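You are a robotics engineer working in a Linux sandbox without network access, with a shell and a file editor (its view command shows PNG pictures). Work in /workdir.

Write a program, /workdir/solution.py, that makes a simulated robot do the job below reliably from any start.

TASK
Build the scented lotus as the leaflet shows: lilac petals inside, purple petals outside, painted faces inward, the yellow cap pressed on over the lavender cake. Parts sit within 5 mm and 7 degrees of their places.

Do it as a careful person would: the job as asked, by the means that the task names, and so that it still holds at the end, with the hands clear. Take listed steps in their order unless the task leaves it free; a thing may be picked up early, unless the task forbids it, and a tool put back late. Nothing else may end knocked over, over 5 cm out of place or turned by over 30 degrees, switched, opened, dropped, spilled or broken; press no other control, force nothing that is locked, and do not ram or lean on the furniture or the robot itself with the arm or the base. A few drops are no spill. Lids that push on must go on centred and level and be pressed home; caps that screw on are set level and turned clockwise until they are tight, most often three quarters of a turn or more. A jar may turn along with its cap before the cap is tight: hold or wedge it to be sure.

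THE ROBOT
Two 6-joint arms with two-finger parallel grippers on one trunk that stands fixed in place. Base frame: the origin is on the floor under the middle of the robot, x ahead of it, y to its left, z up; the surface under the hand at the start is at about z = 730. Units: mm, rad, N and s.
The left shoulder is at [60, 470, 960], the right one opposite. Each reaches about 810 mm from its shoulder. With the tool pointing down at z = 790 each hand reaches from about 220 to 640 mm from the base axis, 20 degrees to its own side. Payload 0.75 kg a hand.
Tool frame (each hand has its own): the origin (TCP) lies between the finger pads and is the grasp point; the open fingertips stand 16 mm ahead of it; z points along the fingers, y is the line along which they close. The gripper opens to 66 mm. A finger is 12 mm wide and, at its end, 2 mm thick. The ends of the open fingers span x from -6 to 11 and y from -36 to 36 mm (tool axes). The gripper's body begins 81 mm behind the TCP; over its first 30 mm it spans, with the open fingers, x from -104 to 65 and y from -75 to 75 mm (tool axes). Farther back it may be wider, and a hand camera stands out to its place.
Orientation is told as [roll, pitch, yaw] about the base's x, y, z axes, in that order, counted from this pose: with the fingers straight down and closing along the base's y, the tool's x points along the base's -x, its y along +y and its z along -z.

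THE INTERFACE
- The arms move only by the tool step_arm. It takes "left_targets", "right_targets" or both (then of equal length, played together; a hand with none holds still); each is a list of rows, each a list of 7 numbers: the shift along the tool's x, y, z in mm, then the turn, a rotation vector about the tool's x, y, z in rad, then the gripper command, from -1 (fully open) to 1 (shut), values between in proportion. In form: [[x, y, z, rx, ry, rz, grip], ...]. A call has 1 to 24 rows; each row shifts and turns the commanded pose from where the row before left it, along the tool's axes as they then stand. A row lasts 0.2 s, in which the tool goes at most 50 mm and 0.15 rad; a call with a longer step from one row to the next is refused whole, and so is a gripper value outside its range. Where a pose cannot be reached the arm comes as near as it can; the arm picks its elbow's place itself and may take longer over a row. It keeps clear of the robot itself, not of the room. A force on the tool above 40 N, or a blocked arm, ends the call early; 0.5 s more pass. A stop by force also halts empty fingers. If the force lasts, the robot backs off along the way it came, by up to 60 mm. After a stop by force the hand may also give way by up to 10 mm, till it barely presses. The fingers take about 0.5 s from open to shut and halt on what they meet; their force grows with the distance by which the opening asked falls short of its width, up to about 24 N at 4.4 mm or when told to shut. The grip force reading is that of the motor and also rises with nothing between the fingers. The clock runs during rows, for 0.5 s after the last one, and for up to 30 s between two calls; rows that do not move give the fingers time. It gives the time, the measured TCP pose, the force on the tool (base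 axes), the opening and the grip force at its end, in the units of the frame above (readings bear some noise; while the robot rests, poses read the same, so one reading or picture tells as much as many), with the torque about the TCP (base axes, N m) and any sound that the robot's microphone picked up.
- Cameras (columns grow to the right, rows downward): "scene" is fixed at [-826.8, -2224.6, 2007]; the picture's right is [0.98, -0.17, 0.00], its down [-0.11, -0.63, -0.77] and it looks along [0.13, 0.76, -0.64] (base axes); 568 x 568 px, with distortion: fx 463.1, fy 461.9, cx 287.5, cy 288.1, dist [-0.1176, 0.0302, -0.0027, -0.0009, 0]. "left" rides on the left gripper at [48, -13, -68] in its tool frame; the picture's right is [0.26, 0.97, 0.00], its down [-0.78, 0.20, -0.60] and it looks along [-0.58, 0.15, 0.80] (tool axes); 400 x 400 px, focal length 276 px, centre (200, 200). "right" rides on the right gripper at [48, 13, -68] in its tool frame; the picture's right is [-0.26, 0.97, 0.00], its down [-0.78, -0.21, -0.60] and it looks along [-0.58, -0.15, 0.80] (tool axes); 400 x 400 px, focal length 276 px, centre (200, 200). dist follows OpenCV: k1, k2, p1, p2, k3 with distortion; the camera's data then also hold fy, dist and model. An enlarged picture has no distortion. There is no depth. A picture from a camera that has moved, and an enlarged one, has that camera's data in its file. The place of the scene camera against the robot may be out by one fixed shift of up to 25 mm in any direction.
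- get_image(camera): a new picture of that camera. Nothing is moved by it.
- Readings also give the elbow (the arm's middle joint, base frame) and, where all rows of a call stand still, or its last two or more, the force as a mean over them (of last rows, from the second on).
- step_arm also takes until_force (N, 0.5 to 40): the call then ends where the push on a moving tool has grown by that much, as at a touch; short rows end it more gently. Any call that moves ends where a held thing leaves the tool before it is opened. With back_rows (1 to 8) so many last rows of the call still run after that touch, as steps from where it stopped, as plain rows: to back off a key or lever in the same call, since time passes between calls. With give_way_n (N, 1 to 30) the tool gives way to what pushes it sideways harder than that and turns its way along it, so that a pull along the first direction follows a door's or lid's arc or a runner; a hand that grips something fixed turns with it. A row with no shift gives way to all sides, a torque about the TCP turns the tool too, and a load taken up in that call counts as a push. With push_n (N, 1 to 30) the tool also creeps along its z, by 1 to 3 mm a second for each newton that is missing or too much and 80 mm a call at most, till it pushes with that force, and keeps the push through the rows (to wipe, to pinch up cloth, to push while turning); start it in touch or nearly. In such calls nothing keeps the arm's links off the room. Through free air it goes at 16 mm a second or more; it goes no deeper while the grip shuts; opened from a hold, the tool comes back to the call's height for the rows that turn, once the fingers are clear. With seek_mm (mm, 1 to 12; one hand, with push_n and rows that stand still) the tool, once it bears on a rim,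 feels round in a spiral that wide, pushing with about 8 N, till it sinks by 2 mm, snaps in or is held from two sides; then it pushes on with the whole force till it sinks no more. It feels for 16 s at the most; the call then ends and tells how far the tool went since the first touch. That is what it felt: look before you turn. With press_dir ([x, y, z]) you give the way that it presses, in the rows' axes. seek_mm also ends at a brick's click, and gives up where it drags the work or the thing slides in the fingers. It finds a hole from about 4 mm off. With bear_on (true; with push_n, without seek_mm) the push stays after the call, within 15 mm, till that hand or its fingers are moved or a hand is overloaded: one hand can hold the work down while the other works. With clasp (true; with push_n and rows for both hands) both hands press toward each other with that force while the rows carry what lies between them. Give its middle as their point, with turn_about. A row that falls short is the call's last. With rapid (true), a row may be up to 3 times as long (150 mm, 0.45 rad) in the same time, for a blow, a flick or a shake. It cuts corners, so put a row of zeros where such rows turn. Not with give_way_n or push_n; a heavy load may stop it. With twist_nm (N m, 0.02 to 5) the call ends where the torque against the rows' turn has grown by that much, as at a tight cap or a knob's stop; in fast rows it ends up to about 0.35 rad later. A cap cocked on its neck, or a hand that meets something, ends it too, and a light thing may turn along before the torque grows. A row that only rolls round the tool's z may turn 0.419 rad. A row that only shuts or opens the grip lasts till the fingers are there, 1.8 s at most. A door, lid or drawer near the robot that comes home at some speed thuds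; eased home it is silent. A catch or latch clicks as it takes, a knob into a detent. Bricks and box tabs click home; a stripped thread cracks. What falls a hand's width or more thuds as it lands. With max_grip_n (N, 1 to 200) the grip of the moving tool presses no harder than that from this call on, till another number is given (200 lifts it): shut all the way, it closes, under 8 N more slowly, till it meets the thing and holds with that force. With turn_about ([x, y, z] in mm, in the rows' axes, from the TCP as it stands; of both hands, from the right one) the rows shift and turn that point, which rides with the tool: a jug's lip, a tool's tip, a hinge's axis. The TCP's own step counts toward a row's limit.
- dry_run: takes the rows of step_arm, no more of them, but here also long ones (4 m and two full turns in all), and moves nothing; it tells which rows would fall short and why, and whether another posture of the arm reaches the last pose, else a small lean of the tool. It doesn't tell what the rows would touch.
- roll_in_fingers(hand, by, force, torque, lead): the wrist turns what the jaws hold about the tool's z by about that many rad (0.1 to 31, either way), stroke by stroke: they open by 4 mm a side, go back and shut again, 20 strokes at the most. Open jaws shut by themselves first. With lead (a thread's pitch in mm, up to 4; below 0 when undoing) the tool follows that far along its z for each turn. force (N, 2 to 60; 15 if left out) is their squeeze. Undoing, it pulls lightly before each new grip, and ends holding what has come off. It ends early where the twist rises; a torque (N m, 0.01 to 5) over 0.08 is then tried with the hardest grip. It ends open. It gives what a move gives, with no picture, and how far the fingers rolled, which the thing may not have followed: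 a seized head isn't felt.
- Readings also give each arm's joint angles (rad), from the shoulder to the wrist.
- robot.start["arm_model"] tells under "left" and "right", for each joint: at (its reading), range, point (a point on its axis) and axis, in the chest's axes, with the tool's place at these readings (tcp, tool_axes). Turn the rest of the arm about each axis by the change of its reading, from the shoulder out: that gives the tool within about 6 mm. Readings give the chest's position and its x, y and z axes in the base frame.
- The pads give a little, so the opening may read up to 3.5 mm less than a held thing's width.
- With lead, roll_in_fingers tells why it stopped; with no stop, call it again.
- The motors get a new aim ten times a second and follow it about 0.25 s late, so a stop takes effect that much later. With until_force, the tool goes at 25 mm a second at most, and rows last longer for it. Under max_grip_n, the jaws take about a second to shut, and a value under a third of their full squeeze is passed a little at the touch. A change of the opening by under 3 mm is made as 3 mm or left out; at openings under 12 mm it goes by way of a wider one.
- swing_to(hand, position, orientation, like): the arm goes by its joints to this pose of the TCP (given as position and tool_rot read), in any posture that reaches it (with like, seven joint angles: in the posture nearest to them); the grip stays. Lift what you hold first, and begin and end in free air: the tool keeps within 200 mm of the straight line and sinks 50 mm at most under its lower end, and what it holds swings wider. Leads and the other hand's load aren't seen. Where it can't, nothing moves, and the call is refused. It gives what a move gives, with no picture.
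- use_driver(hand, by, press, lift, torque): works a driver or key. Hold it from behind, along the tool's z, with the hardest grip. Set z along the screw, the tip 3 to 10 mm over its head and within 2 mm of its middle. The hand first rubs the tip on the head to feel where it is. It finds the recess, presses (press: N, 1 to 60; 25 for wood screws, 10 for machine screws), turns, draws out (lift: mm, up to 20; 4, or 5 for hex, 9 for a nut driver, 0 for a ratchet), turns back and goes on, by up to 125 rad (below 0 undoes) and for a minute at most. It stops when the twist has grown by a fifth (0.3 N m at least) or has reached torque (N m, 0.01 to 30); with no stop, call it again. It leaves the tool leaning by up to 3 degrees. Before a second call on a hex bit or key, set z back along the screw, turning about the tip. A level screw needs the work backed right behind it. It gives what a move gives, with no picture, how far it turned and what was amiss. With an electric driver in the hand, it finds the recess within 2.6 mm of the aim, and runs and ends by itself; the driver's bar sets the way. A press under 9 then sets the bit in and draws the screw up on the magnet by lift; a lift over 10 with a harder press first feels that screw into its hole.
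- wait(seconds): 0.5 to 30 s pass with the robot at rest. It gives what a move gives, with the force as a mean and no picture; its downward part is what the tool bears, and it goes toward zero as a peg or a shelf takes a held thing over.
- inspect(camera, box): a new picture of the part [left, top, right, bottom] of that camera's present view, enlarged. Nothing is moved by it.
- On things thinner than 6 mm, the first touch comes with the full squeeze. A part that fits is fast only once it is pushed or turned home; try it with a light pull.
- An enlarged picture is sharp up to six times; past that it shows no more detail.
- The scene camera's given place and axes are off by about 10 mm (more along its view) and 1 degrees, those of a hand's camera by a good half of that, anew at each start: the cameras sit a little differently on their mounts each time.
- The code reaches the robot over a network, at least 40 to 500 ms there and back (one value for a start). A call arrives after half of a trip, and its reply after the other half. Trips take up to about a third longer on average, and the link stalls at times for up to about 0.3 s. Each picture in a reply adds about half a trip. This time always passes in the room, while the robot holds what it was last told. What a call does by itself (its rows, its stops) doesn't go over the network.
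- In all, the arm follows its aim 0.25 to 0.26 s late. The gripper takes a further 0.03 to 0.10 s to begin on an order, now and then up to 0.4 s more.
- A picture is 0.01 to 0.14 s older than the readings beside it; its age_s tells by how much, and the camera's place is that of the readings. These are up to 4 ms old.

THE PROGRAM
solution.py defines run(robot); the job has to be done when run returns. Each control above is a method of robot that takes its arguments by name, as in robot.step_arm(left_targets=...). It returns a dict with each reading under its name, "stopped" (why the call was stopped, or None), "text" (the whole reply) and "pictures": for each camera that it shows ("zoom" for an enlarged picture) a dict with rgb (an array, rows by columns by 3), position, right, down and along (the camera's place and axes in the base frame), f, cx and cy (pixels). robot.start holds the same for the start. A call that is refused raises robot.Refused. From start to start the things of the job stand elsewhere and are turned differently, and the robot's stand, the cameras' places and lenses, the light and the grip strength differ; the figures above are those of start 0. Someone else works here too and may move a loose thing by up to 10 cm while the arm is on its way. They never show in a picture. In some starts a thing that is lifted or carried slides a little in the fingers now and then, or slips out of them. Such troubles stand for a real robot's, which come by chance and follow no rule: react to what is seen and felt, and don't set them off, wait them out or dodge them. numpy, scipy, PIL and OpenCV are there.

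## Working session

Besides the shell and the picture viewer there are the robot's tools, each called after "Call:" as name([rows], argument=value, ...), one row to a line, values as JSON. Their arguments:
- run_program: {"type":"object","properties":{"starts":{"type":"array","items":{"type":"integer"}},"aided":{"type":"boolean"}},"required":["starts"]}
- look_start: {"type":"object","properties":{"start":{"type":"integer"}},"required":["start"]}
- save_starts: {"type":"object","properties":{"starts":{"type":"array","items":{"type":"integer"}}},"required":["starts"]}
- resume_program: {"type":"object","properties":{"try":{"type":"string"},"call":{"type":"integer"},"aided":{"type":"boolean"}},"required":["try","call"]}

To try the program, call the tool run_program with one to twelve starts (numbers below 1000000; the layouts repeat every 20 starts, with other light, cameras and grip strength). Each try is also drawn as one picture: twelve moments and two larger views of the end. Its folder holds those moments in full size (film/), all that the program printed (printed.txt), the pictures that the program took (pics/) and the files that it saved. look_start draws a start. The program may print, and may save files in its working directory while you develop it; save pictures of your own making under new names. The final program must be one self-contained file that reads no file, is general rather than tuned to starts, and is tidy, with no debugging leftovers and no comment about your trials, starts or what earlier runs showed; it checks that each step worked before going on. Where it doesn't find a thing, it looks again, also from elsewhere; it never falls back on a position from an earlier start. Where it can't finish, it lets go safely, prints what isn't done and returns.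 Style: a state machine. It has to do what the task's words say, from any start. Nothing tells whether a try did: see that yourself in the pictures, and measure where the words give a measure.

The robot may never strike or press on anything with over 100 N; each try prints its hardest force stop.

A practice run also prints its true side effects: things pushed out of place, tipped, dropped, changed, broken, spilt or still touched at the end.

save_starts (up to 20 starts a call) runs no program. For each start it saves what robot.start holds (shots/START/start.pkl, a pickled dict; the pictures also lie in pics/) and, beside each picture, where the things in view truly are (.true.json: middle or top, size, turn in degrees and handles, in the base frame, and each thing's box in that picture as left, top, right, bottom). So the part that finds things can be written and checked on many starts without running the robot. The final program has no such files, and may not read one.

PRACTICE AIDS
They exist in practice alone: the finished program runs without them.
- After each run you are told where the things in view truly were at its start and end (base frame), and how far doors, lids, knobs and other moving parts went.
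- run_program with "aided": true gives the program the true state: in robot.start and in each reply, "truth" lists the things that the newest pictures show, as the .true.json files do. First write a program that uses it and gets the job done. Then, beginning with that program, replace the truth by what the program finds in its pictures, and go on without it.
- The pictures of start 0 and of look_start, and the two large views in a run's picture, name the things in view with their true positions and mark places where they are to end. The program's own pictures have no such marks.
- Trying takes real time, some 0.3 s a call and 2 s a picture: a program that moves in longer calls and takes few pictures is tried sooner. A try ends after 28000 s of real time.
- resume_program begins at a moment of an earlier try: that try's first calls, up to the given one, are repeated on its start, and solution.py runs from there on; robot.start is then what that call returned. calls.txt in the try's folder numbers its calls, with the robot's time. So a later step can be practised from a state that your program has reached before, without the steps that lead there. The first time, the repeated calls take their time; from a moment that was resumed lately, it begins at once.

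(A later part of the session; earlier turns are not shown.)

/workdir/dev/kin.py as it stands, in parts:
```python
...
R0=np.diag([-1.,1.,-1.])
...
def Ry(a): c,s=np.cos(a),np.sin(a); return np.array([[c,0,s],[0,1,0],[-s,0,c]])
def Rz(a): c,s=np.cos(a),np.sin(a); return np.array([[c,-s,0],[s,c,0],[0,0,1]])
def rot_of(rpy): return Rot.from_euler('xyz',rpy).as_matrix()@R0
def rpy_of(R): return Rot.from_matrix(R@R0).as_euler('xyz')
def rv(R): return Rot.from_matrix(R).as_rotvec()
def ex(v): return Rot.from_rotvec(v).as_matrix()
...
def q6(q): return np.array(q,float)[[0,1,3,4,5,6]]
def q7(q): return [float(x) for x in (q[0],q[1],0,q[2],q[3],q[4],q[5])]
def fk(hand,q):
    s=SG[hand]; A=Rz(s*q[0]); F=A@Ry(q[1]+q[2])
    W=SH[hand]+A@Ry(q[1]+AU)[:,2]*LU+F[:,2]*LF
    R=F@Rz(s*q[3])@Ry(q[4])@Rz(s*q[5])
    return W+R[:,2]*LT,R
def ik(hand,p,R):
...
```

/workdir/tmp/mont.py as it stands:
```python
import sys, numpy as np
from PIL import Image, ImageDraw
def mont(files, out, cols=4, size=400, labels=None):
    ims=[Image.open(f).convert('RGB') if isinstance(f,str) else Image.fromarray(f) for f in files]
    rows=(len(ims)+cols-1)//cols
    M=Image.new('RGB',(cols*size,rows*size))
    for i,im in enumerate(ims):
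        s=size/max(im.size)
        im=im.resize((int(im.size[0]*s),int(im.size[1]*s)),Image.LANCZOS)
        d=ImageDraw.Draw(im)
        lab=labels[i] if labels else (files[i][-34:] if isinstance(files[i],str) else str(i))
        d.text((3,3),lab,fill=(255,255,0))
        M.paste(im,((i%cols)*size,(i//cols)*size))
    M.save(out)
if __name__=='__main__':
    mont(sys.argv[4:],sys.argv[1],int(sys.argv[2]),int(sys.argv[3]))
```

```bash
cd /workdir/dev; cat > h1.py <<'E'
import pickle
CAMP={'left':np.array([48,-13,-68.]),'right':np.array([48,13,-68.])}
def _cam(r,d,a):
    u,s,v=np.linalg.svd(np.array([r,d,a]).T); return u@v
CAMR={'left':_cam([0.26,0.97,0],[-0.78,0.2,-0.6],[-0.58,0.15,0.8]),'right':_cam([-0.26,0.97,0],[-0.78,-0.21,-0.6],[-0.58,-0.15,0.8])}
class Bot:
    def __init__(s,robot):
        s.r=robot; s.last=robot.start; s.log=[('start',robot.start)]
    def rec(s,tag,r,show=None):
        r=dict(r)
        if 'left_position' in r: s.last=r
        s.log.append((tag,r))
        if show:
            h=show
            print(len(s.log)-1,tag,'t',r['time'],r[h+'_position'],r[h+'_tool_rot'],'F',r[h+'_wrist_force'],'w',r[h+'_grip_width'],r[h+'_grasp_force'],r['stopped'],[(k,r[k]) for k in r if 'reach' in k or 'sound' in k])
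        return r
    def pose(s,h): return np.array(s.last[h+'_position']),rot_of(s.last[h+'_tool_rot'])
    def q(s,h): return q6(s.last[h+'_joint angles'])
    def rows(s,h,rows,tag='rows',**k):
        return s.rec(tag,s.r.step_arm(**{h+'_targets':[[float(x) for x in r] for r in rows]},**k),h)
    def move(s,h,p,Rb,grip=-1,step=35,**k):
        p0,Ra=s.pose(h); v=rv(Ra.T@Rb)
        n=int(max(np.linalg.norm(np.array(p)-p0)/step,np.linalg.norm(v)/0.12))+1
        rows=[];R=Ra
        for i in range(n):
            rows.append(list(R.T@(np.array(p)-p0)/n)+list(v/n)+[grip]); R=R@ex(v/n)
        for i in range(0,n,24): r=s.rows(h,rows[i:i+24],'move %s'%np.round(p,1),**k)
        return r
    def swing(s,h,q):
        p,R=fk(h,q)
        return s.rec('swing %s %s'%(p.round(1),rpy_of(R).round(3)),s.r.swing_to(hand=h,position=[float(x) for x in p],orientation=[float(x) for x in rpy_of(R)],like=q7(q)),h)
    def img(s,h): return s.rec('img',s.r.get_image(camera=h))['pictures'][h]
    def zoom(s,h,box): return s.rec('zoom',s.r.inspect(camera=h,box=[int(x) for x in box]))['pictures']['zoom']
    def save(s): pickle.dump(s.log,open('log.pkl','wb'))
def look(h,target,az,el,dist,px=(200,110),q0=None,zmin=830):
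    d=-np.array([np.cos(el)*np.cos(az),np.cos(el)*np.sin(az),np.sin(el)])
    c=np.asarray(target)-d*dist
    v=CAMR[h]@np.array([(px[0]-200)/276,(px[1]-200)/276,1]); v/=np.linalg.norm(v)
    A=Rot.align_vectors([d],[v])[0].as_matrix()
    best=None
    for a in np.arange(0,6.28,0.1):
        R=ex(d*a)@A; p=c-R@CAMP[h]
        pts=np.array([[x,y,-81] for x in(-104,65) for y in(-75,75)]+[[0,36,16],[0,-36,16]])@R.T+p
        if pts[:,2].min()<zmin: continue
        for q in ik(h,p,R):
            if q[4]<0.3 or q[2]<0.5 or q[1]>1.15 or abs(q[3])>1.5: continue
            cost=abs(q[3])*0.5+(0 if q0 is None else 0.2*np.abs(q-q0).sum())+3*(1+R[2,2])
            if best is None or cost<best[0]: best=(cost,q)
    return None if best is None else best[1]
E
cat > e2.py <<'E'
def run(robot):
    b=Bot(robot)
    try:
        h='left'
        for i in range(3): b.rows(h,[[0,0,0,0,0,0,-1]],'zero')
        for i in range(8): b.rows(h,[[0,0,1,0,0,0,-1]],'down1')
        for i in range(8): b.rows(h,[[0,0,-1,0,0,0,-1]],'up1')
        for i in range(8): b.rows(h,[[0,1,0,0,0,0,-1]],'y1')
        for i in range(8): b.rows(h,[[0,-1,0,0,0,0,-1]],'y-1')
        b.move('right',[300,-250,1080],R0)
        B=np.array([465,30,770.])
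        for az,el,d in [(150,60,230),(180,65,230),(200,70,230),(120,55,230),(90,60,230),(60,70,230),(135,80,220),(90,88,200),(0,80,220),(135,45,230),(170,50,220)]:
            q=look(h,B,np.radians(az),np.radians(el),d,q0=b.q(h))
            print(az,el,q)
            if q is None: continue
            try: b.swing(h,q)
            except robot.Refused as e: print(e); continue
            b.rec('wait',robot.wait(seconds=0.5),h)
            b.img(h)
            b.zoom(h,[80,0,200,120]);b.zoom(h,[200,0,320,120]);b.zoom(h,[80,120,200,240]);b.zoom(h,[200,120,320,240])
    finally: b.save()
E
cat kin.py h1.py e2.py > ../solution.py; cd ..; python3 -c "
from solution import *
B=np.array([465,30,770.])
for az,el,d in [(150,60,230),(180,65,230),(200,70,230),(120,55,230),(90,60,230),(60,70,230),(135,80,220),(90,88,200),(0,80,220),(135,45,230),(170,50,220)]:
    q=look('left',B,np.radians(az),np.radians(el),d); print(az,el,None if q is None else (q.round(2),fk('left',q)[0].round(),fk('left',q)[1][:,2].round(2)))
"
```

```text
150 60 (array([ 0.85,  0.58,  1.23, -0.02,  1.12,  0.23]), array([421.,  60., 912.]), array([ 0.15, -0.15, -0.98]))
180 65 (array([ 0.89,  0.71,  0.97, -0.04,  1.32,  0.86]), array([424.,  36., 916.]), array([ 0.12, -0.08, -0.99]))
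200 70 (array([ 0.87,  0.94,  0.54, -0.01,  1.62,  1.08]), array([438.,  24., 919.]), array([ 0.04, -0.03, -1.  ]))
120 55 (array([ 0.8 ,  0.49,  1.42,  0.02,  0.94, -0.67]), array([429.,  85., 907.]), array([ 0.19, -0.22, -0.96]))
90 60 (array([ 0.73,  0.65,  1.11,  0.12,  1.21, -1.28]), array([461.,  83., 912.]), array([ 0.05, -0.2 , -0.98]))
60 70 (array([ 0.78,  0.9 ,  0.61,  0.01,  1.56, -1.77]), array([475.,  57., 919.]), array([ 0.04, -0.06, -1.  ]))
135 80 (array([0.69, 0.96, 0.56, 0.3 , 1.62, 0.78]), array([471.,  56., 909.]), array([-0.18, -0.23, -0.96]))
90 88 (array([ 0.83,  0.6 ,  1.31, -0.02,  0.89,  3.03]), array([446.,  50., 889.]), array([ 0.24, -0.24, -0.94]))
0 80 (array([ 0.81,  0.79,  0.84,  0.01,  1.32, -3.02]), array([467.,  40., 912.]), array([ 0.12, -0.14, -0.98]))
135 45 (array([ 0.83,  0.36,  1.73,  0.  ,  0.6 , -0.16]), array([404.,  94., 894.]), array([ 0.3 , -0.33, -0.9 ]))
170 50 (array([ 0.99,  0.53,  1.41, -0.3 ,  0.93,  0.81]), array([396.,  46., 893.]), array([ 0.35, -0.1 , -0.93]))
```

Call:
run_program(starts=[0])

```text
start 0: the program ran to its end; ended at 69 s after 113 calls; force stops 0; side effects: none; picture: runs/004_start0/film.png
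truly, at the start (base frame, mm): scent cup middle [455.0, 189.0, 752.0], turned 164.0 degrees; lavender cake middle [514.0, 219.0, 754.0], turned 73.0 degrees; lilac petal middle [308.0, 255.0, 810.0], turned -90.0 degrees; lilac petal middle [368.0, 292.0, 810.0], turned -90.0 degrees; lilac petal middle [428.0, 329.0, 810.0], turned -90.0 degrees; lilac petal middle [488.0, 366.0, 810.0], turned -90.0 degrees; lilac petal middle [548.0, 403.0, 810.0], turned -90.0 degrees; purple petal middle [301.0, -195.0, 825.0], turned -90.0 degrees; purple petal middle [361.0, -232.0, 825.0], turned -90.0 degrees; purple petal middle [421.0, -269.0, 825.0], turned -90.0 degrees; purple petal middle [481.0, -306.0, 825.0], turned -90.0 degrees; purple petal middle [541.0, -343.0, 825.0], turned -90.0 degrees; flower heart cap middle [329.0, -321.0, 754.0], turned -47.0 degrees; lotus base middle [465.0, 30.0, 764.0], turned -90.0 degrees; grey craft board middle [430.0, 30.0, 744.0], turned -90.0 degrees
truly, at the end (base frame, mm): scent cup middle [455.0, 189.0, 752.0], turned 164.0 degrees; lavender cake middle [514.0, 219.0, 754.0], turned 73.0 degrees; lilac petal middle [308.0, 255.0, 810.0], turned -90.0 degrees; lilac petal middle [368.0, 292.0, 810.0], turned -90.0 degrees; purple petal middle [301.0, -195.0, 825.0], turned -90.0 degrees; purple petal middle [361.0, -232.0, 825.0], turned -90.0 degrees; purple petal middle [421.0, -269.0, 825.0], turned -90.0 degrees; purple petal middle [481.0, -306.0, 825.0], turned -90.0 degrees; purple petal middle [541.0, -343.0, 825.0], turned -90.0 degrees; flower heart cap middle [329.0, -321.0, 754.0], turned -47.0 degrees; lotus base middle [465.0, 30.0, 764.0], turned -90.0 degrees; grey craft board middle [430.0, 30.0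, 744.0], turned -90.0 degrees; scented lotus leaflet middle [731.0, 67.0, 863.0], turned -87.0 degrees
196 -0.6654772 ]
58 swing [429.   84.7 906.9] [ 0.167 -0.242 -1.476] t 42.5 [425.3, 85.9, 883.2] [0.138, -0.202, -1.47] F [6.9, -9.0, -1.3] w 65.9 0.1 None []
59 wait t 43.6 [425.4, 86.1, 883.3] [0.138, -0.204, -1.47] F [6.1, -7.6, -0.3] w 65.9 0.0 None []
90 60 [ 0.74897634  0.56113568  1.2752536   0.07870352  1.04659065 -1.53023862]
65 swing [454.1  85.  911. ] [ 0.255 -0.086 -2.26 ] t 45.9 [450.6, 86.9, 903.5] [0.239, -0.084, -2.253] F [-8.0, 6.3, -0.1] w 65.9 0.0 None []
66 wait t 47.0 [450.8, 86.7, 903.6] [0.239, -0.084, -2.253] F [-8.2, 6.3, -1.5] w 65.9 0.0 None []
60 70 [ 0.77623923  0.7395173   0.91925477  0.02035515  1.31650045 -2.05850963]
72 swing [469.7  62.2 918.2] [ 0.157  0.06  -2.827] t 49.0 [468.7, 65.5, 910.2] [0.143, 0.046, -2.82] F [-9.5, 9.2, -1.6] w 65.9 0.1 None []
73 wait t 50.1 [468.8, 65.1, 910.1] [0.143, 0.047, -2.823] F [-8.8, 8.9, -1.8] w 65.9 0.0 None []
135 80 [ 0.99559376  0.75405707  0.96846552 -0.37333211  1.30881958 -1.59641102]
79 swing [428.7  30.6 907.2] [ 0.089  0.371 -2.653] t 52.3 [428.4, 31.2, 903.2] [0.082, 0.365, -2.653] F [0.6, -1.3, 2.8] w 65.9 0.1 None []
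80 wait t 53.4 [428.6, 31.5, 903.0] [0.082, 0.368, -2.653] F [0.3, -0.1, 1.3] w 65.9 0.0 None []
90 88 [ 0.95881626  0.81600033  0.8973992  -0.30018056  1.30645411 -2.08113958]
86 swing [440.9  26.6 889.8] [-0.05   0.314 -3.109] t 55.4 [437.5, 28.8, 882.1] [-0.065, 0.304, -3.11] F [-7.7, 10.8, -0.8] w 65.9 0.2 None []
87 wait t 56.5 [437.6, 28.4, 882.1] [-0.063, 0.304, -3.11] F [-7.4, 10.3, 0.0] w 65.9 0.0 None []
0 80 [ 0.82549697  0.81501832  0.8023185  -0.0265818   1.35490535 -2.8993331 ]
93 swing [465.6  38.1 911.7] [0.015 0.171 2.556] t 58.9 [462.7, 40.8, 895.1] [0.006, 0.141, 2.557] F [-4.9, 6.0, -1.5] w 65.9 0.0 None []
94 wait t 60.0 [462.6, 40.5, 895.4] [0.007, 0.141, 2.557] F [-5.2, 5.3, -2.0] w 65.9 0.0 None []
135 45 [ 0.82969404  0.35585597  1.73035865  0.0019506   0.59526692 -0.15884349]
100 swing [404.2  93.6 893.7] [ 0.076 -0.454 -1.005] t 63.6 [402.1, 96.7, 872.1] [0.07, -0.407, -1.004] F [6.9, -6.0, -1.5] w 65.9 0.1 None []
101 wait t 64.8 [401.9, 96.9, 872.4] [0.07, -0.407, -1.004] F [6.2, -4.8, -1.9] w 65.9 0.0 None []
170 50 [ 0.97015676  0.49502441  1.48402508 -0.27308012  0.8369349   0.95812301]
107 swing [396.1  50.1 892.4] [-0.109 -0.383 -0.141] t 67.2 [394.4, 54.1, 885.1] [-0.098, -0.37, -0.146] F [-4.7, 6.7, -0.1] w 65.9 0.1 None []
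108 wait t 68.3 [394.7, 53.8, 885.5] [-0.094, -0.372, -0.145] F [-4.3, 7.5, 0.8] w 65.9 0.0 None []
```

```bash
cd /workdir; head -58 runs/004_start0/printed.txt | cut -c1-170; python3 tmp/mont.py tmp/m.png 4 400 $(ls runs/004_start0/pics/*[0-9]_left.png | tail -11)
```

```text
1 zero t 0.8 [339.8, 244.8, 1087.8] [0.007, 0.007, 0.0] F [0.0, -0.3, 0.9] w 65.9 0.0 None []
2 zero t 1.6 [339.9, 244.8, 1087.8] [0.007, 0.007, 0.0] F [0.3, 0.0, 0.5] w 65.9 0.0 None []
3 zero t 2.4 [339.9, 244.7, 1087.8] [0.007, 0.007, 0.0] F [-0.2, 0.2, 0.4] w 65.9 0.1 None []
4 down1 t 3.5 [340.1, 244.6, 1087.8] [0.007, 0.005, 0.0] F [2.2, -0.5, 1.8] w 65.9 0.0 None []
5 down1 t 4.3 [340.1, 244.6, 1087.7] [0.007, 0.005, 0.0] F [1.0, -0.3, 1.9] w 65.9 0.0 None []
6 down1 t 5.1 [340.2, 244.3, 1085.7] [0.007, 0.005, 0.0] F [2.8, -2.1, 3.5] w 65.9 0.1 None []
7 down1 t 5.9 [340.4, 244.4, 1084.5] [0.007, 0.005, 0.0] F [2.7, -2.3, 3.5] w 65.9 0.1 None []
8 down1 t 6.8 [340.2, 244.2, 1083.3] [0.007, 0.007, 0.0] F [3.2, -3.4, 3.9] w 65.9 0.1 None []
9 down1 t 7.6 [340.1, 244.3, 1083.0] [0.007, 0.007, 0.0] F [2.8, -3.0, 3.4] w 65.9 0.0 None []
10 down1 t 8.4 [340.5, 244.3, 1082.1] [0.007, 0.007, 0.0] F [2.8, -3.5, 3.8] w 65.9 0.2 None []
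11 down1 t 9.2 [340.7, 243.9, 1081.6] [0.005, 0.005, 0.0] F [2.8, -2.6, 3.7] w 65.9 0.1 None []
12 up1 t 10.0 [340.7, 244.0, 1081.4] [0.005, 0.005, 0.0] F [1.6, -1.6, 0.9] w 65.9 0.0 None []
13 up1 t 10.8 [340.6, 244.1, 1081.4] [0.005, 0.005, 0.0] F [0.4, -1.7, 0.6] w 65.9 0.0 None []
14 up1 t 11.6 [340.6, 244.1, 1081.4] [0.007, 0.005, 0.0] F [0.8, -0.2, 0.2] w 65.9 0.0 None []
15 up1 t 12.4 [340.2, 244.7, 1081.4] [0.009, 0.009, 0.0] F [-0.8, 0.0, -2.3] w 65.9 0.1 None []
16 up1 t 13.2 [339.5, 245.1, 1081.3] [0.01, 0.01, 0.0] F [-2.5, 1.9, -4.0] w 65.9 0.1 None []
17 up1 t 14.0 [339.3, 245.2, 1082.2] [0.012, 0.013, 0.0] F [-3.1, 2.8, -3.8] w 65.9 0.0 None []
18 up1 t 14.9 [339.0, 245.6, 1083.5] [0.012, 0.013, 0.0] F [-3.2, 1.9, -4.7] w 65.9 0.1 None []
19 up1 t 15.7 [339.1, 245.3, 1084.6] [0.011, 0.011, 0.0] F [-2.6, 2.5, -4.7] w 65.9 0.0 None []
20 y1 t 16.5 [339.2, 245.3, 1084.8] [0.011, 0.011, 0.0] F [-1.1, 0.5, -3.0] w 65.9 0.0 None []
21 y1 t 17.3 [339.6, 245.7, 1085.0] [0.011, 0.011, 0.0] F [-0.9, 0.4, -1.9] w 65.9 0.1 None []
22 y1 t 18.1 [340.9, 246.6, 1084.9] [0.011, 0.011, 0.0] F [2.1, -2.7, 1.2] w 65.9 0.1 None []
23 y1 t 18.9 [341.0, 246.8, 1084.9] [0.011, 0.011, 0.0] F [2.4, -2.2, 1.3] w 65.9 0.0 None []
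24 y1 t 19.7 [341.5, 247.8, 1084.9] [0.011, 0.011, 0.0] F [4.2, -3.8, 1.9] w 65.9 0.1 None []
25 y1 t 20.5 [341.7, 248.3, 1084.9] [0.011, 0.011, 0.0] F [4.7, -3.6, 2.4] w 65.9 0.1 None []
26 y1 t 21.4 [341.8, 249.8, 1083.6] [0.012, 0.014, 0.0] F [6.1, -4.5, 3.0] w 65.9 0.0 None []
27 y1 t 22.2 [341.7, 250.0, 1083.5] [0.014, 0.014, 0.0] F [4.9, -5.0, 3.6] w 65.9 0.1 None []
28 y-1 t 23.0 [341.7, 250.1, 1083.5] [0.014, 0.014, 0.0] F [5.4, -3.9, 2.1] w 65.9 0.0 None []
29 y-1 t 23.8 [341.6, 250.2, 1083.5] [0.014, 0.014, 0.0] F [3.3, -3.2, 0.5] w 65.9 0.1 None []
30 y-1 t 24.6 [341.5, 250.2, 1083.5] [0.014, 0.014, 0.0] F [3.0, -0.7, 0.5] w 65.9 0.1 None []
31 y-1 t 25.4 [341.0, 249.5, 1083.8] [0.014, 0.014, 0.002] F [1.1, 0.5, -0.8] w 65.9 0.1 None []
32 y-1 t 26.2 [340.0, 248.7, 1083.8] [0.012, 0.014, 0.002] F [-1.2, 2.1, -4.3] w 65.9 0.0 None []
33 y-1 t 27.0 [340.0, 248.5, 1084.1] [0.012, 0.014, 0.002] F [-1.1, 1.9, -3.7] w 65.9 0.1 None []
34 y-1 t 27.8 [339.1, 247.1, 1084.3] [0.012, 0.012, 0.002] F [-2.6, 2.3, -3.6] w 65.9 0.0 None []
35 y-1 t 28.6 [339.1, 246.9, 1084.5] [0.012, 0.012, 0.002] F [-1.9, 2.2, -3.1] w 65.9 0.1 None []
36 move [ 300 -250 1080] t 30.3 [301.4, -248.0, 1078.8] [-0.005, 0.008, 0.002] F [5.0, 5.8, 2.9] w 65.9 0.0 None []
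150 60 [0.83831134 0.56186793 1.26389442 0.0179593  1.09261477 0.29196426]
37 swing [421.9  62.8 911.8] [-0.082 -0.208 -0.531] t 31.7 [419.2, 68.5, 904.3] [-0.071, -0.183, -0.529] F [-5.6, 7.1, -0.5] w 65.9 0.1 None []
38 wait t 32.8 [419.9, 67.6, 904.0] [-0.071, -0.186, -0.529] F [-5.6, 7.1, 0.7] w 65.9 0.1 None []
180 65 [ 0.87158956  0.61070471  1.16928979 -0.01035548  1.13545994  1.1227286 ]
44 swing [421.3  43.3 914.7] [-0.2   -0.106  0.259] t 35.1 [419.8, 46.3, 906.4] [-0.181, -0.096, 0.251] F [-6.8, 8.8, -0.7] w 65.9 0.1 None []
45 wait t 36.2 [419.8, 46.1, 906.5] [-0.181, -0.096, 0.253] F [-5.1, 7.0, -0.6] w 65.9 0.1 None []
200 70 [ 0.86883482  0.71723392  0.96099978 -0.00394123  1.29023139  1.45579259]
51 swing [431.7  31.6 918.1] [-0.172 -0.024  0.588] t 38.1 [429.1, 33.4, 910.2] [-0.156, -0.023, 0.581] F [-8.6, 9.7, -1.9] w 65.9 0.1 None []
52 wait t 39.2 [429.4, 33.2, 910.6] [-0.153, -0.023, 0.583] F [-8.6, 9.0, -1.7] w 65.9 0.1 None []
120 55 [ 0.8003582   0.48598761  1.4223746   0.02234067  0.94049196 -0.6654772 ]
58 swing [429.   84.7 906.9] [ 0.167 -0.242 -1.476] t 42.5 [425.3, 85.9, 883.2] [0.138, -0.202, -1.47] F [6.9, -9.0, -1.3] w 65.9 0.1 None []
59 wait t 43.6 [425.4, 86.1, 883.3] [0.138, -0.204, -1.47] F [6.1, -7.6, -0.3] w 65.9 0.0 None []
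90 60 [ 0.74897634  0.56113568  1.2752536   0.07870352  1.04659065 -1.53023862]
65 swing [454.1  85.  911. ] [ 0.255 -0.086 -2.26 ] t 45.9 [450.6, 86.9, 903.5] [0.239, -0.084, -2.253] F [-8.0, 6.3, -0.1] w 65.9 0.0 None []
66 wait t 47.0 [450.8, 86.7, 903.6] [0.239, -0.084, -2.253] F [-8.2, 6.3, -1.5] w 65.9 0.0 None []
60 70 [ 0.77623923  0.7395173   0.91925477  0.02035515  1.31650045 -2.05850963]
72 swing [469.7  62.2 918.2] [ 0.157  0.06  -2.827] t 49.0 [468.7, 65.5, 910.2] [0.143, 0.046, -2.82] F [-9.5, 9.2, -1.6] w 65.9 0.1 None []
73 wait t 50.1 [468.8, 65.1, 910.1] [0.143, 0.047, -2.823] F [-8.8, 8.9, -1.8] w 65.9 0.0 None []
135 80 [ 0.99559376  0.75405707  0.96846552 -0.37333211  1.30881958 -1.59641102]
79 swing [428.7  30.6 907.2] [ 0.089  0.371 -2.653] t 52.3 [428.4, 31.2, 903.2] [0.082, 0.365, -2.653] F [0.6, -1.3, 2.8] w 65.9 0.1 None []
80 wait t 53.4 [428.6, 31.5, 903.0] [0.082, 0.368, -2.653] F [0.3, -0.1, 1.3] w 65.9 0.0 None []
90 88 [ 0.95881626  0.81600033  0.8973992  -0.30018056  1.30645411 -2.08113958]
```

View /workdir/tmp/m.png

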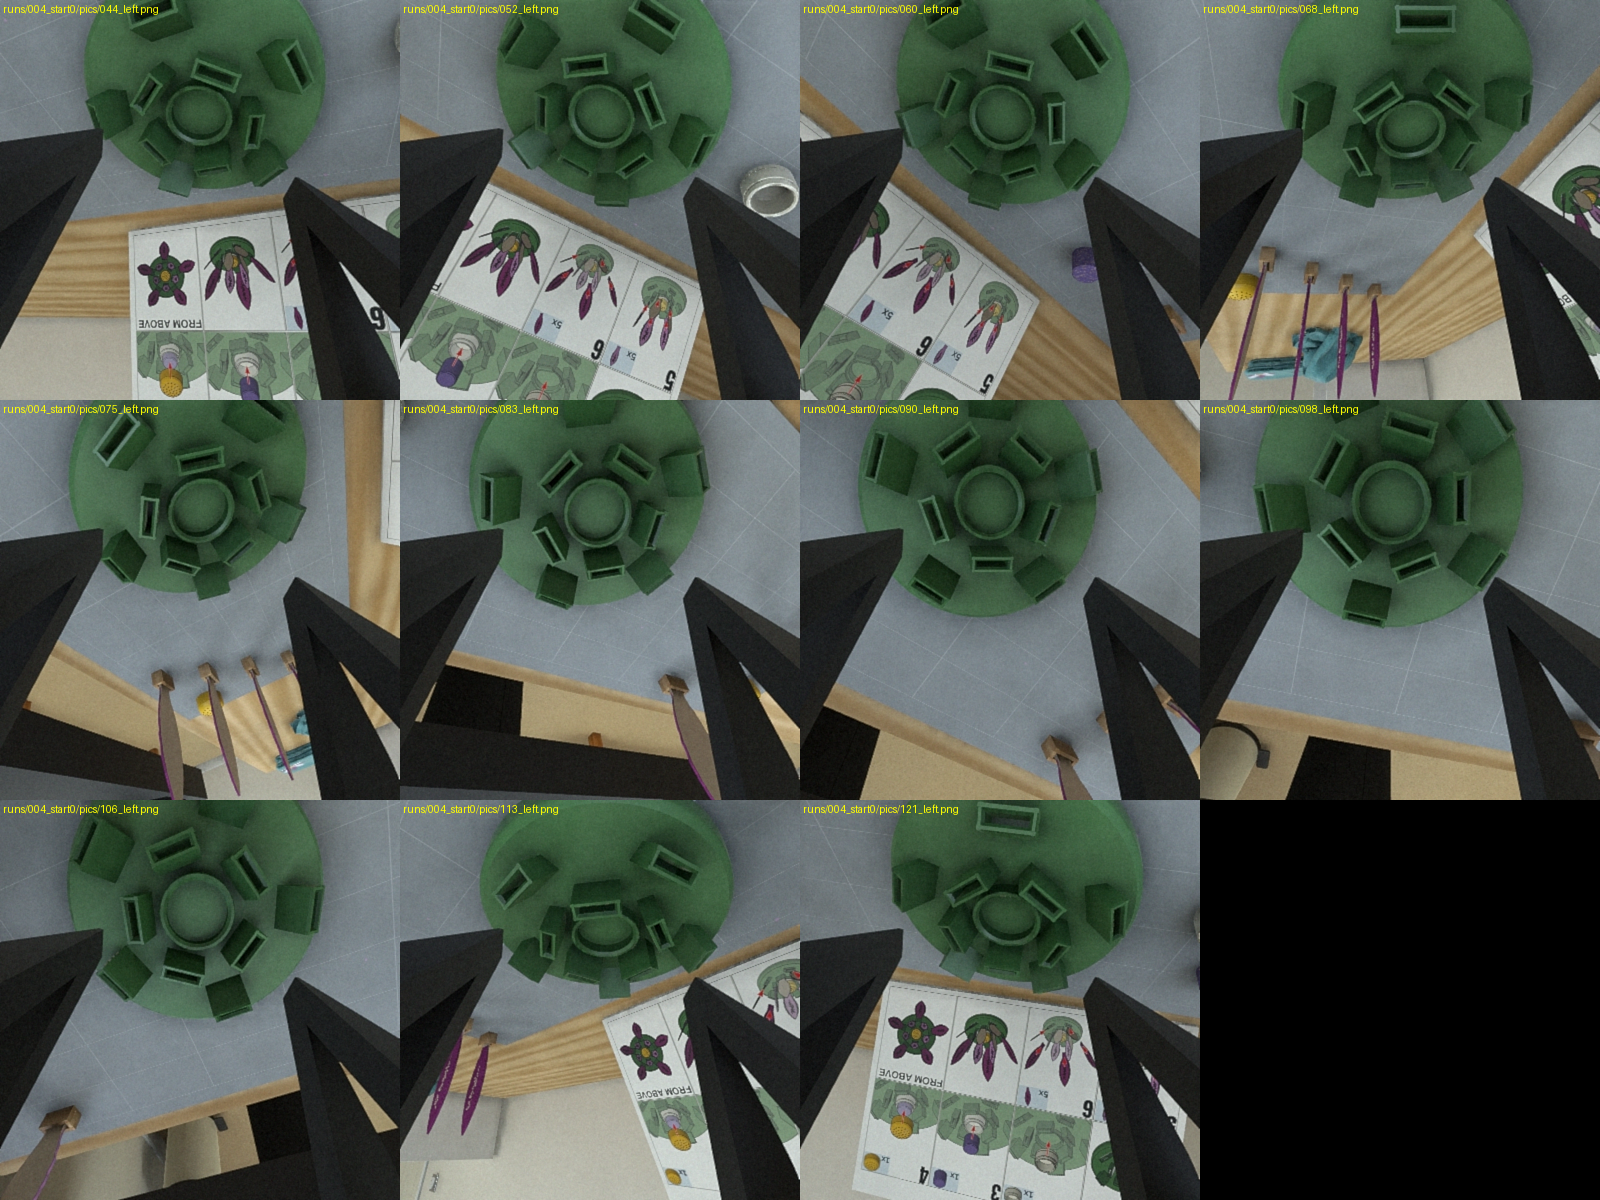

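```bash
cd /workdir; cat > tmp/t.py <<'E'
import pickle, numpy as np, cv2
L=pickle.load(open('/workdir/runs/004_start0/log.pkl','rb'))
V=[]
for i,(t,r) in enumerate(L):
    if t=='img':
        z=[L[i+k][1]['pictures']['zoom'] for k in (1,2,3,4)]
        big=np.vstack([np.hstack([z[0]['rgb'],z[1]['rgb']]),np.hstack([z[2]['rgb'],z[3]['rgb']])])
        P=dict(z[0]); P['rgb']=big; P['q']=L[i-1][1]['left_joint angles']; P['base']=r['pictures']['left']
        print(len(V),[(a['f'],a['cx'],a['cy']) for a in z],big.shape)
        g=np.clip(big.astype(float)*1.7,0,255).astype(np.uint8)
        cv2.imwrite(f'tmp/v{len(V)}.png',g[:,:,::-1]); V.append(P)
pickle.dump(V,open('tmp/V.pkl','wb'))
E
python3 tmp/t.py | head -3; python3 tmp/mont.py tmp/m.png 2 800 tmp/v1.png tmp/v6.png tmp/v9.png tmp/v10.png
```

```text
0 [(919.2, 400.0, 666.7), (919.2, 0.0, 666.7), (919.2, 400.0, 266.7), (919.2, 0.0, 266.7)] (800, 800, 3)
1 [(919.2, 400.0, 666.7), (919.2, 0.0, 666.7), (919.2, 400.0, 266.7), (919.2, 0.0, 266.7)] (800, 800, 3)
2 [(919.2, 400.0, 666.7), (919.2, 0.0, 666.7), (919.2, 400.0, 266.7), (919.2, 0.0, 266.7)] (800, 800, 3)
```

View /workdir/tmp/m.png

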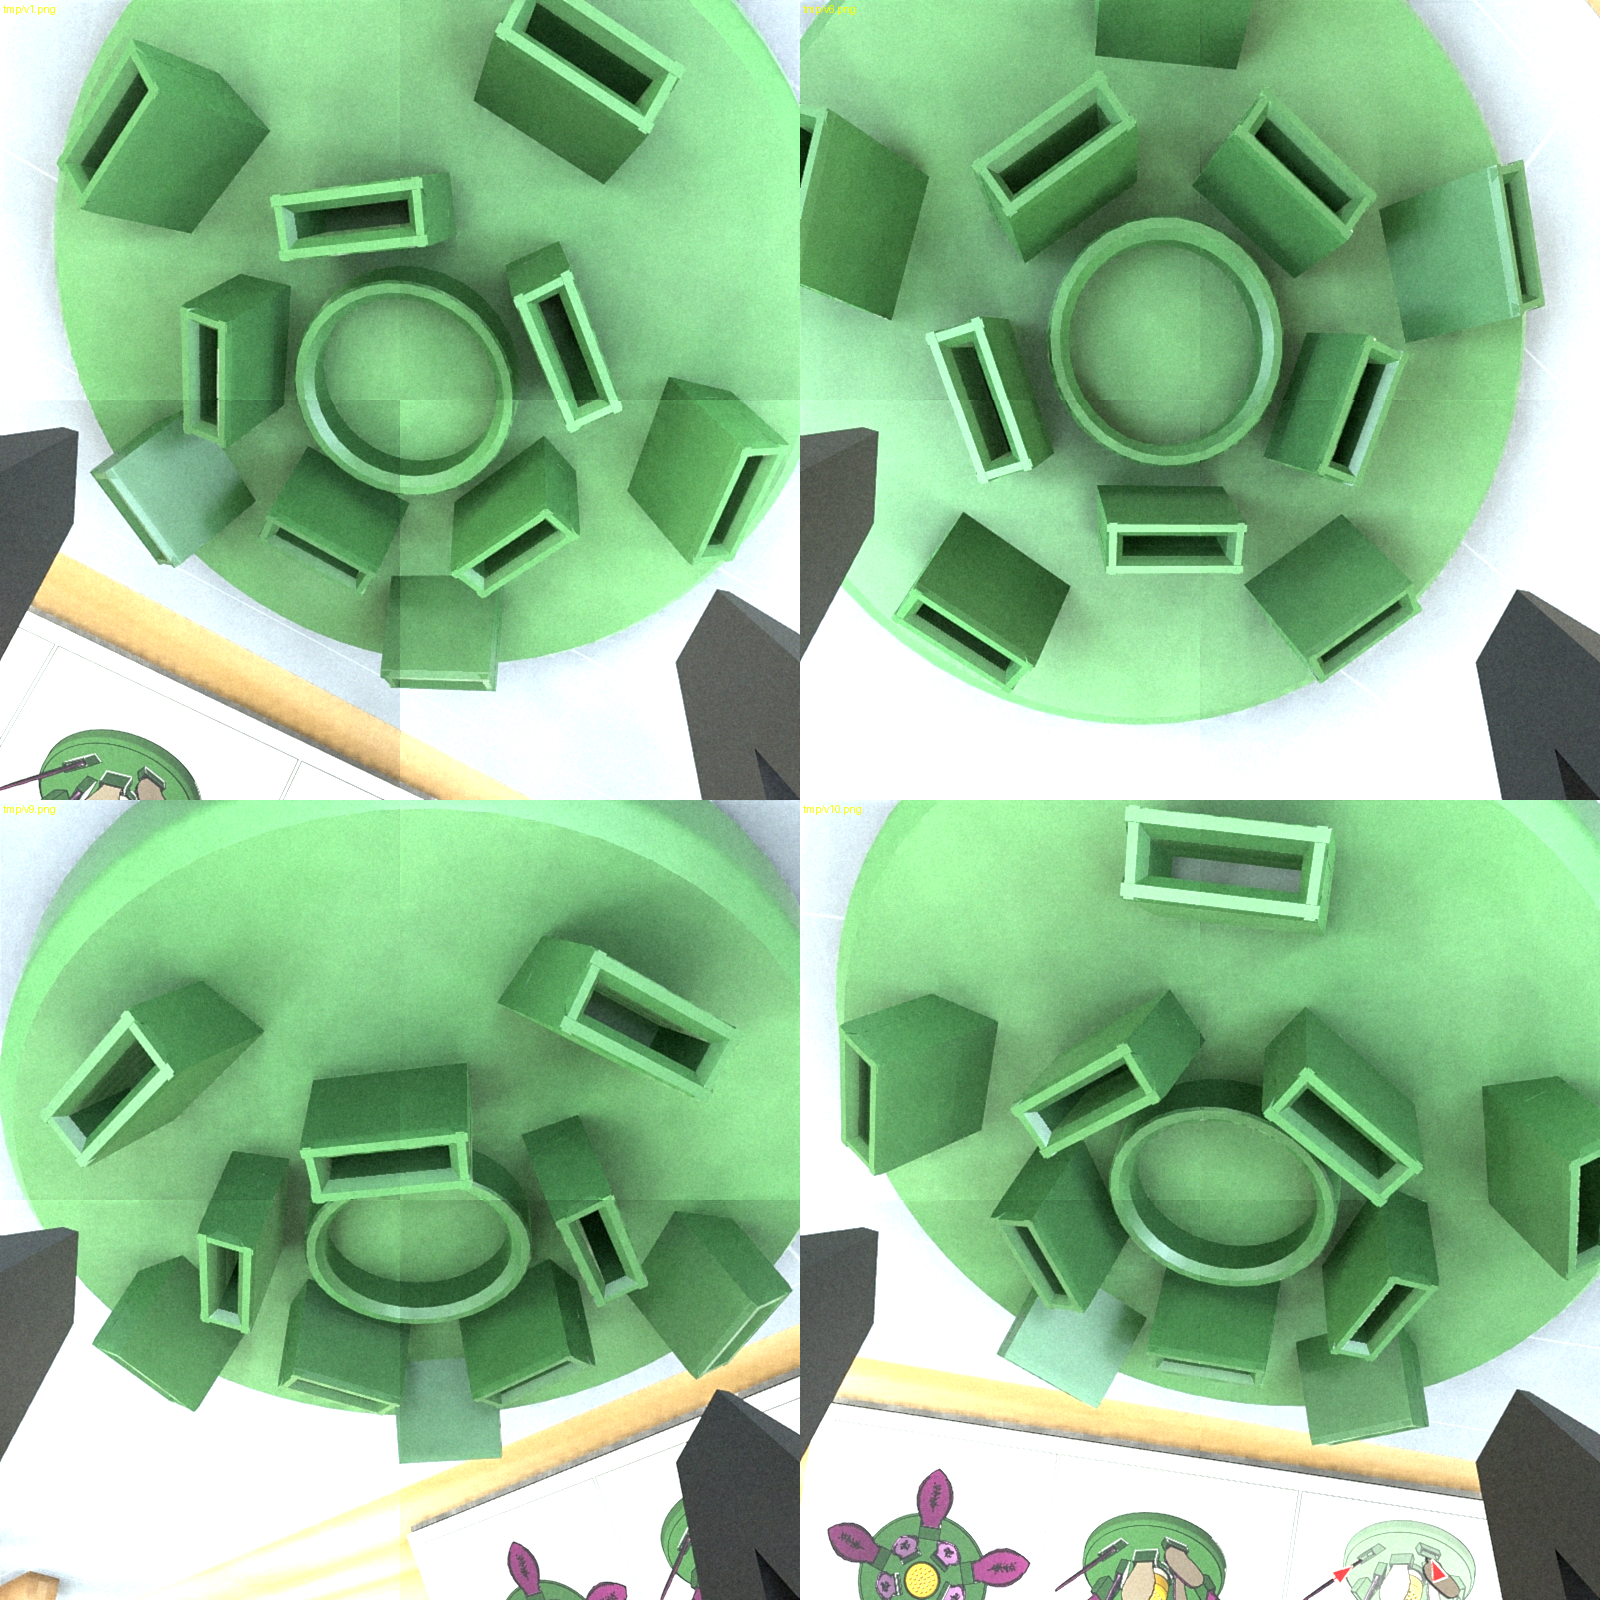

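```bash
cd /workdir; cat > tmp/ba.py <<'E'
import sys; sys.path.insert(0,'/workdir/dev')
from kin import *
import pickle, cv2
from scipy.optimize import least_squares
V=pickle.load(open('/workdir/tmp/V.pkl','rb'))
B=np.array([465,30,739.])
quads={6:[('i',[(1103,72),(1135,124),(1010,213),(975,165)]),('i',[(1263,92),(1376,197),(1345,235),(1232,132)]),('i',[(1368,335),(1403,350),(1354,485),(1320,473)]),('i',[(1108,524),(1245,524),(1243,571),(1106,571)]),('i',[(927,334),(981,318),(1030,466),(980,482)]),
 ('o',[(915,588),(1034,662),(1016,688),(894,614)]),('o',[(1310,660),(1412,590),(1420,608),(1320,682)])],
1:[('i',[(272,198),(421,177),(426,244),(279,260)]),('i',[(181,310),(227,320),(226,448),(183,434)]),('i',[(515,298),(570,271),(621,409),(570,431)]),('i',[(452,570),(552,503),(579,531),(483,597)]),('o',[(135,40),(158,92),(82,208),(59,161)])],
9:[('i',[(301,1150),(466,1133),(472,1186),(312,1202)]),('i',[(198,1233),(251,1237),(249,1333),(202,1326)]),('i',[(557,1215),(611,1195),(648,1290),(599,1307)]),('o',[(128,1012),(172,1074),(82,1166),(44,1116)]),('o',[(597,951),(740,1028),(707,1097),(561,1027)])],
10:[('i',[(1011,1106),(1126,1045),(1160,1100),(1046,1157)]),('i',[(1307,1068),(1421,1165),(1382,1205),(1265,1114)]),('i',[(1402,1271),(1439,1286),(1368,1360),(1330,1352)]),('o',[(1126,807),(1332,827),(1319,919),(1121,897)])]}
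off={1:(0,0),6:(800,0),9:(0,800),10:(800,800)}
def mouth(par,kind,k):
    r,z,t,w,d=par[:5] if kind=='i' else par[5:10]
    a=np.radians(72*k+(0 if kind=='i' else 36)); M=Rz(a)@Ry(t)
    c=Rz(a)@[r,0,z]
    return c+np.array([[d/2,w/2,0],[d/2,-w/2,0],[-d/2,-w/2,0],[-d/2,w/2,0]])@M.T
def cam(v,x):
    P=V[v]; C=np.array([P['right'],P['down'],P['along']]).T
    return P['position']-B+x[:3], ex(x[3:])@C
def proj(X,c,C): Y=(X-c)@C; return Y[:,:2]/Y[:,2:]*919.2+[400,666.7]
par=np.array([40,48,.25,30,11,78,45,.6,30,11.])
obs=[]
for v,qs in quads.items():
    c,C=cam(v,np.zeros(6))
    for kind,q in qs:
        q=np.array(q,float)-off[v]
        k=np.argmin([np.linalg.norm(proj(mouth(par,kind,k),c,C).mean(0)-q.mean(0)) for k in range(5)])
        p=proj(mouth(par,kind,k),c,C); print(v,kind,k,(p.mean(0)-q.mean(0)).round())
        p0=p-p.mean(0); q0=q-q.mean(0)
        obs.append((v,kind,k,np.array([q[np.argmin(np.linalg.norm(q0-a,axis=1))] for a in p0])))
vs=list(quads)
def res(x):
    r=[]
    for v,kind,k,q in obs:
        i=vs.index(v); r.append((proj(mouth(x,kind,k),*cam(v,x[10+6*i:16+6*i]))-q).ravel())
    for i in range(4): r.append(x[10+6*i:16+6*i]/[8,8,8,.05,.05,.05])
    return np.concatenate(r)
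s=least_squares(res,np.r_[par,np.zeros(24)],loss='soft_l1')
print(s.x[:10].round(2),np.degrees(s.x[[2,7]]),np.abs(s.fun).mean()); print(s.x[10:].reshape(4,6).round(3))
E
python3 tmp/ba.py
```

```text
6 i 1 [61. 34.]
6 i 0 [46. 40.]
6 i 4 [30. 27.]
6 i 3 [32. 10.]
6 i 2 [54. 12.]
6 o 2 [27. 11.]
6 o 3 [23. 25.]
1 i 3 [-33.  -3.]
1 i 4 [-30. -12.]
1 i 2 [-49.  -6.]
1 i 1 [-47.  -8.]
1 o 3 [-38. -23.]
9 i 2 [-28.  31.]
9 i 3 [-19.  19.]
9 i 1 [-45.  35.]
9 o 2 [-26.   6.]
9 o 1 [-34.  36.]
10 i 3 [-47. -11.]
10 i 2 [-62.  -5.]
10 i 1 [-63.  -5.]
10 o 2 [-52. -32.]
[40.55 57.73  0.18 28.65 10.47 74.5  55.13  0.63 28.22 10.68] [10.18232384 35.94520293] 1.323892115033944
[[-3.0870e+00 -1.0531e+01  2.7420e+00  7.0000e-03 -3.6000e-02 -4.2000e-02]
 [-3.9240e+00 -6.5210e+00 -1.6860e+00  6.0000e-03 -5.6000e-02 -2.7000e-02]
 [ 1.0470e+00 -6.9390e+00  1.4380e+00 -9.0000e-03 -5.0000e-02 -3.8000e-02]
 [-2.8610e+00 -6.6800e+00 -2.4700e+00  0.0000e+00 -5.7000e-02 -3.9000e-02]]
```

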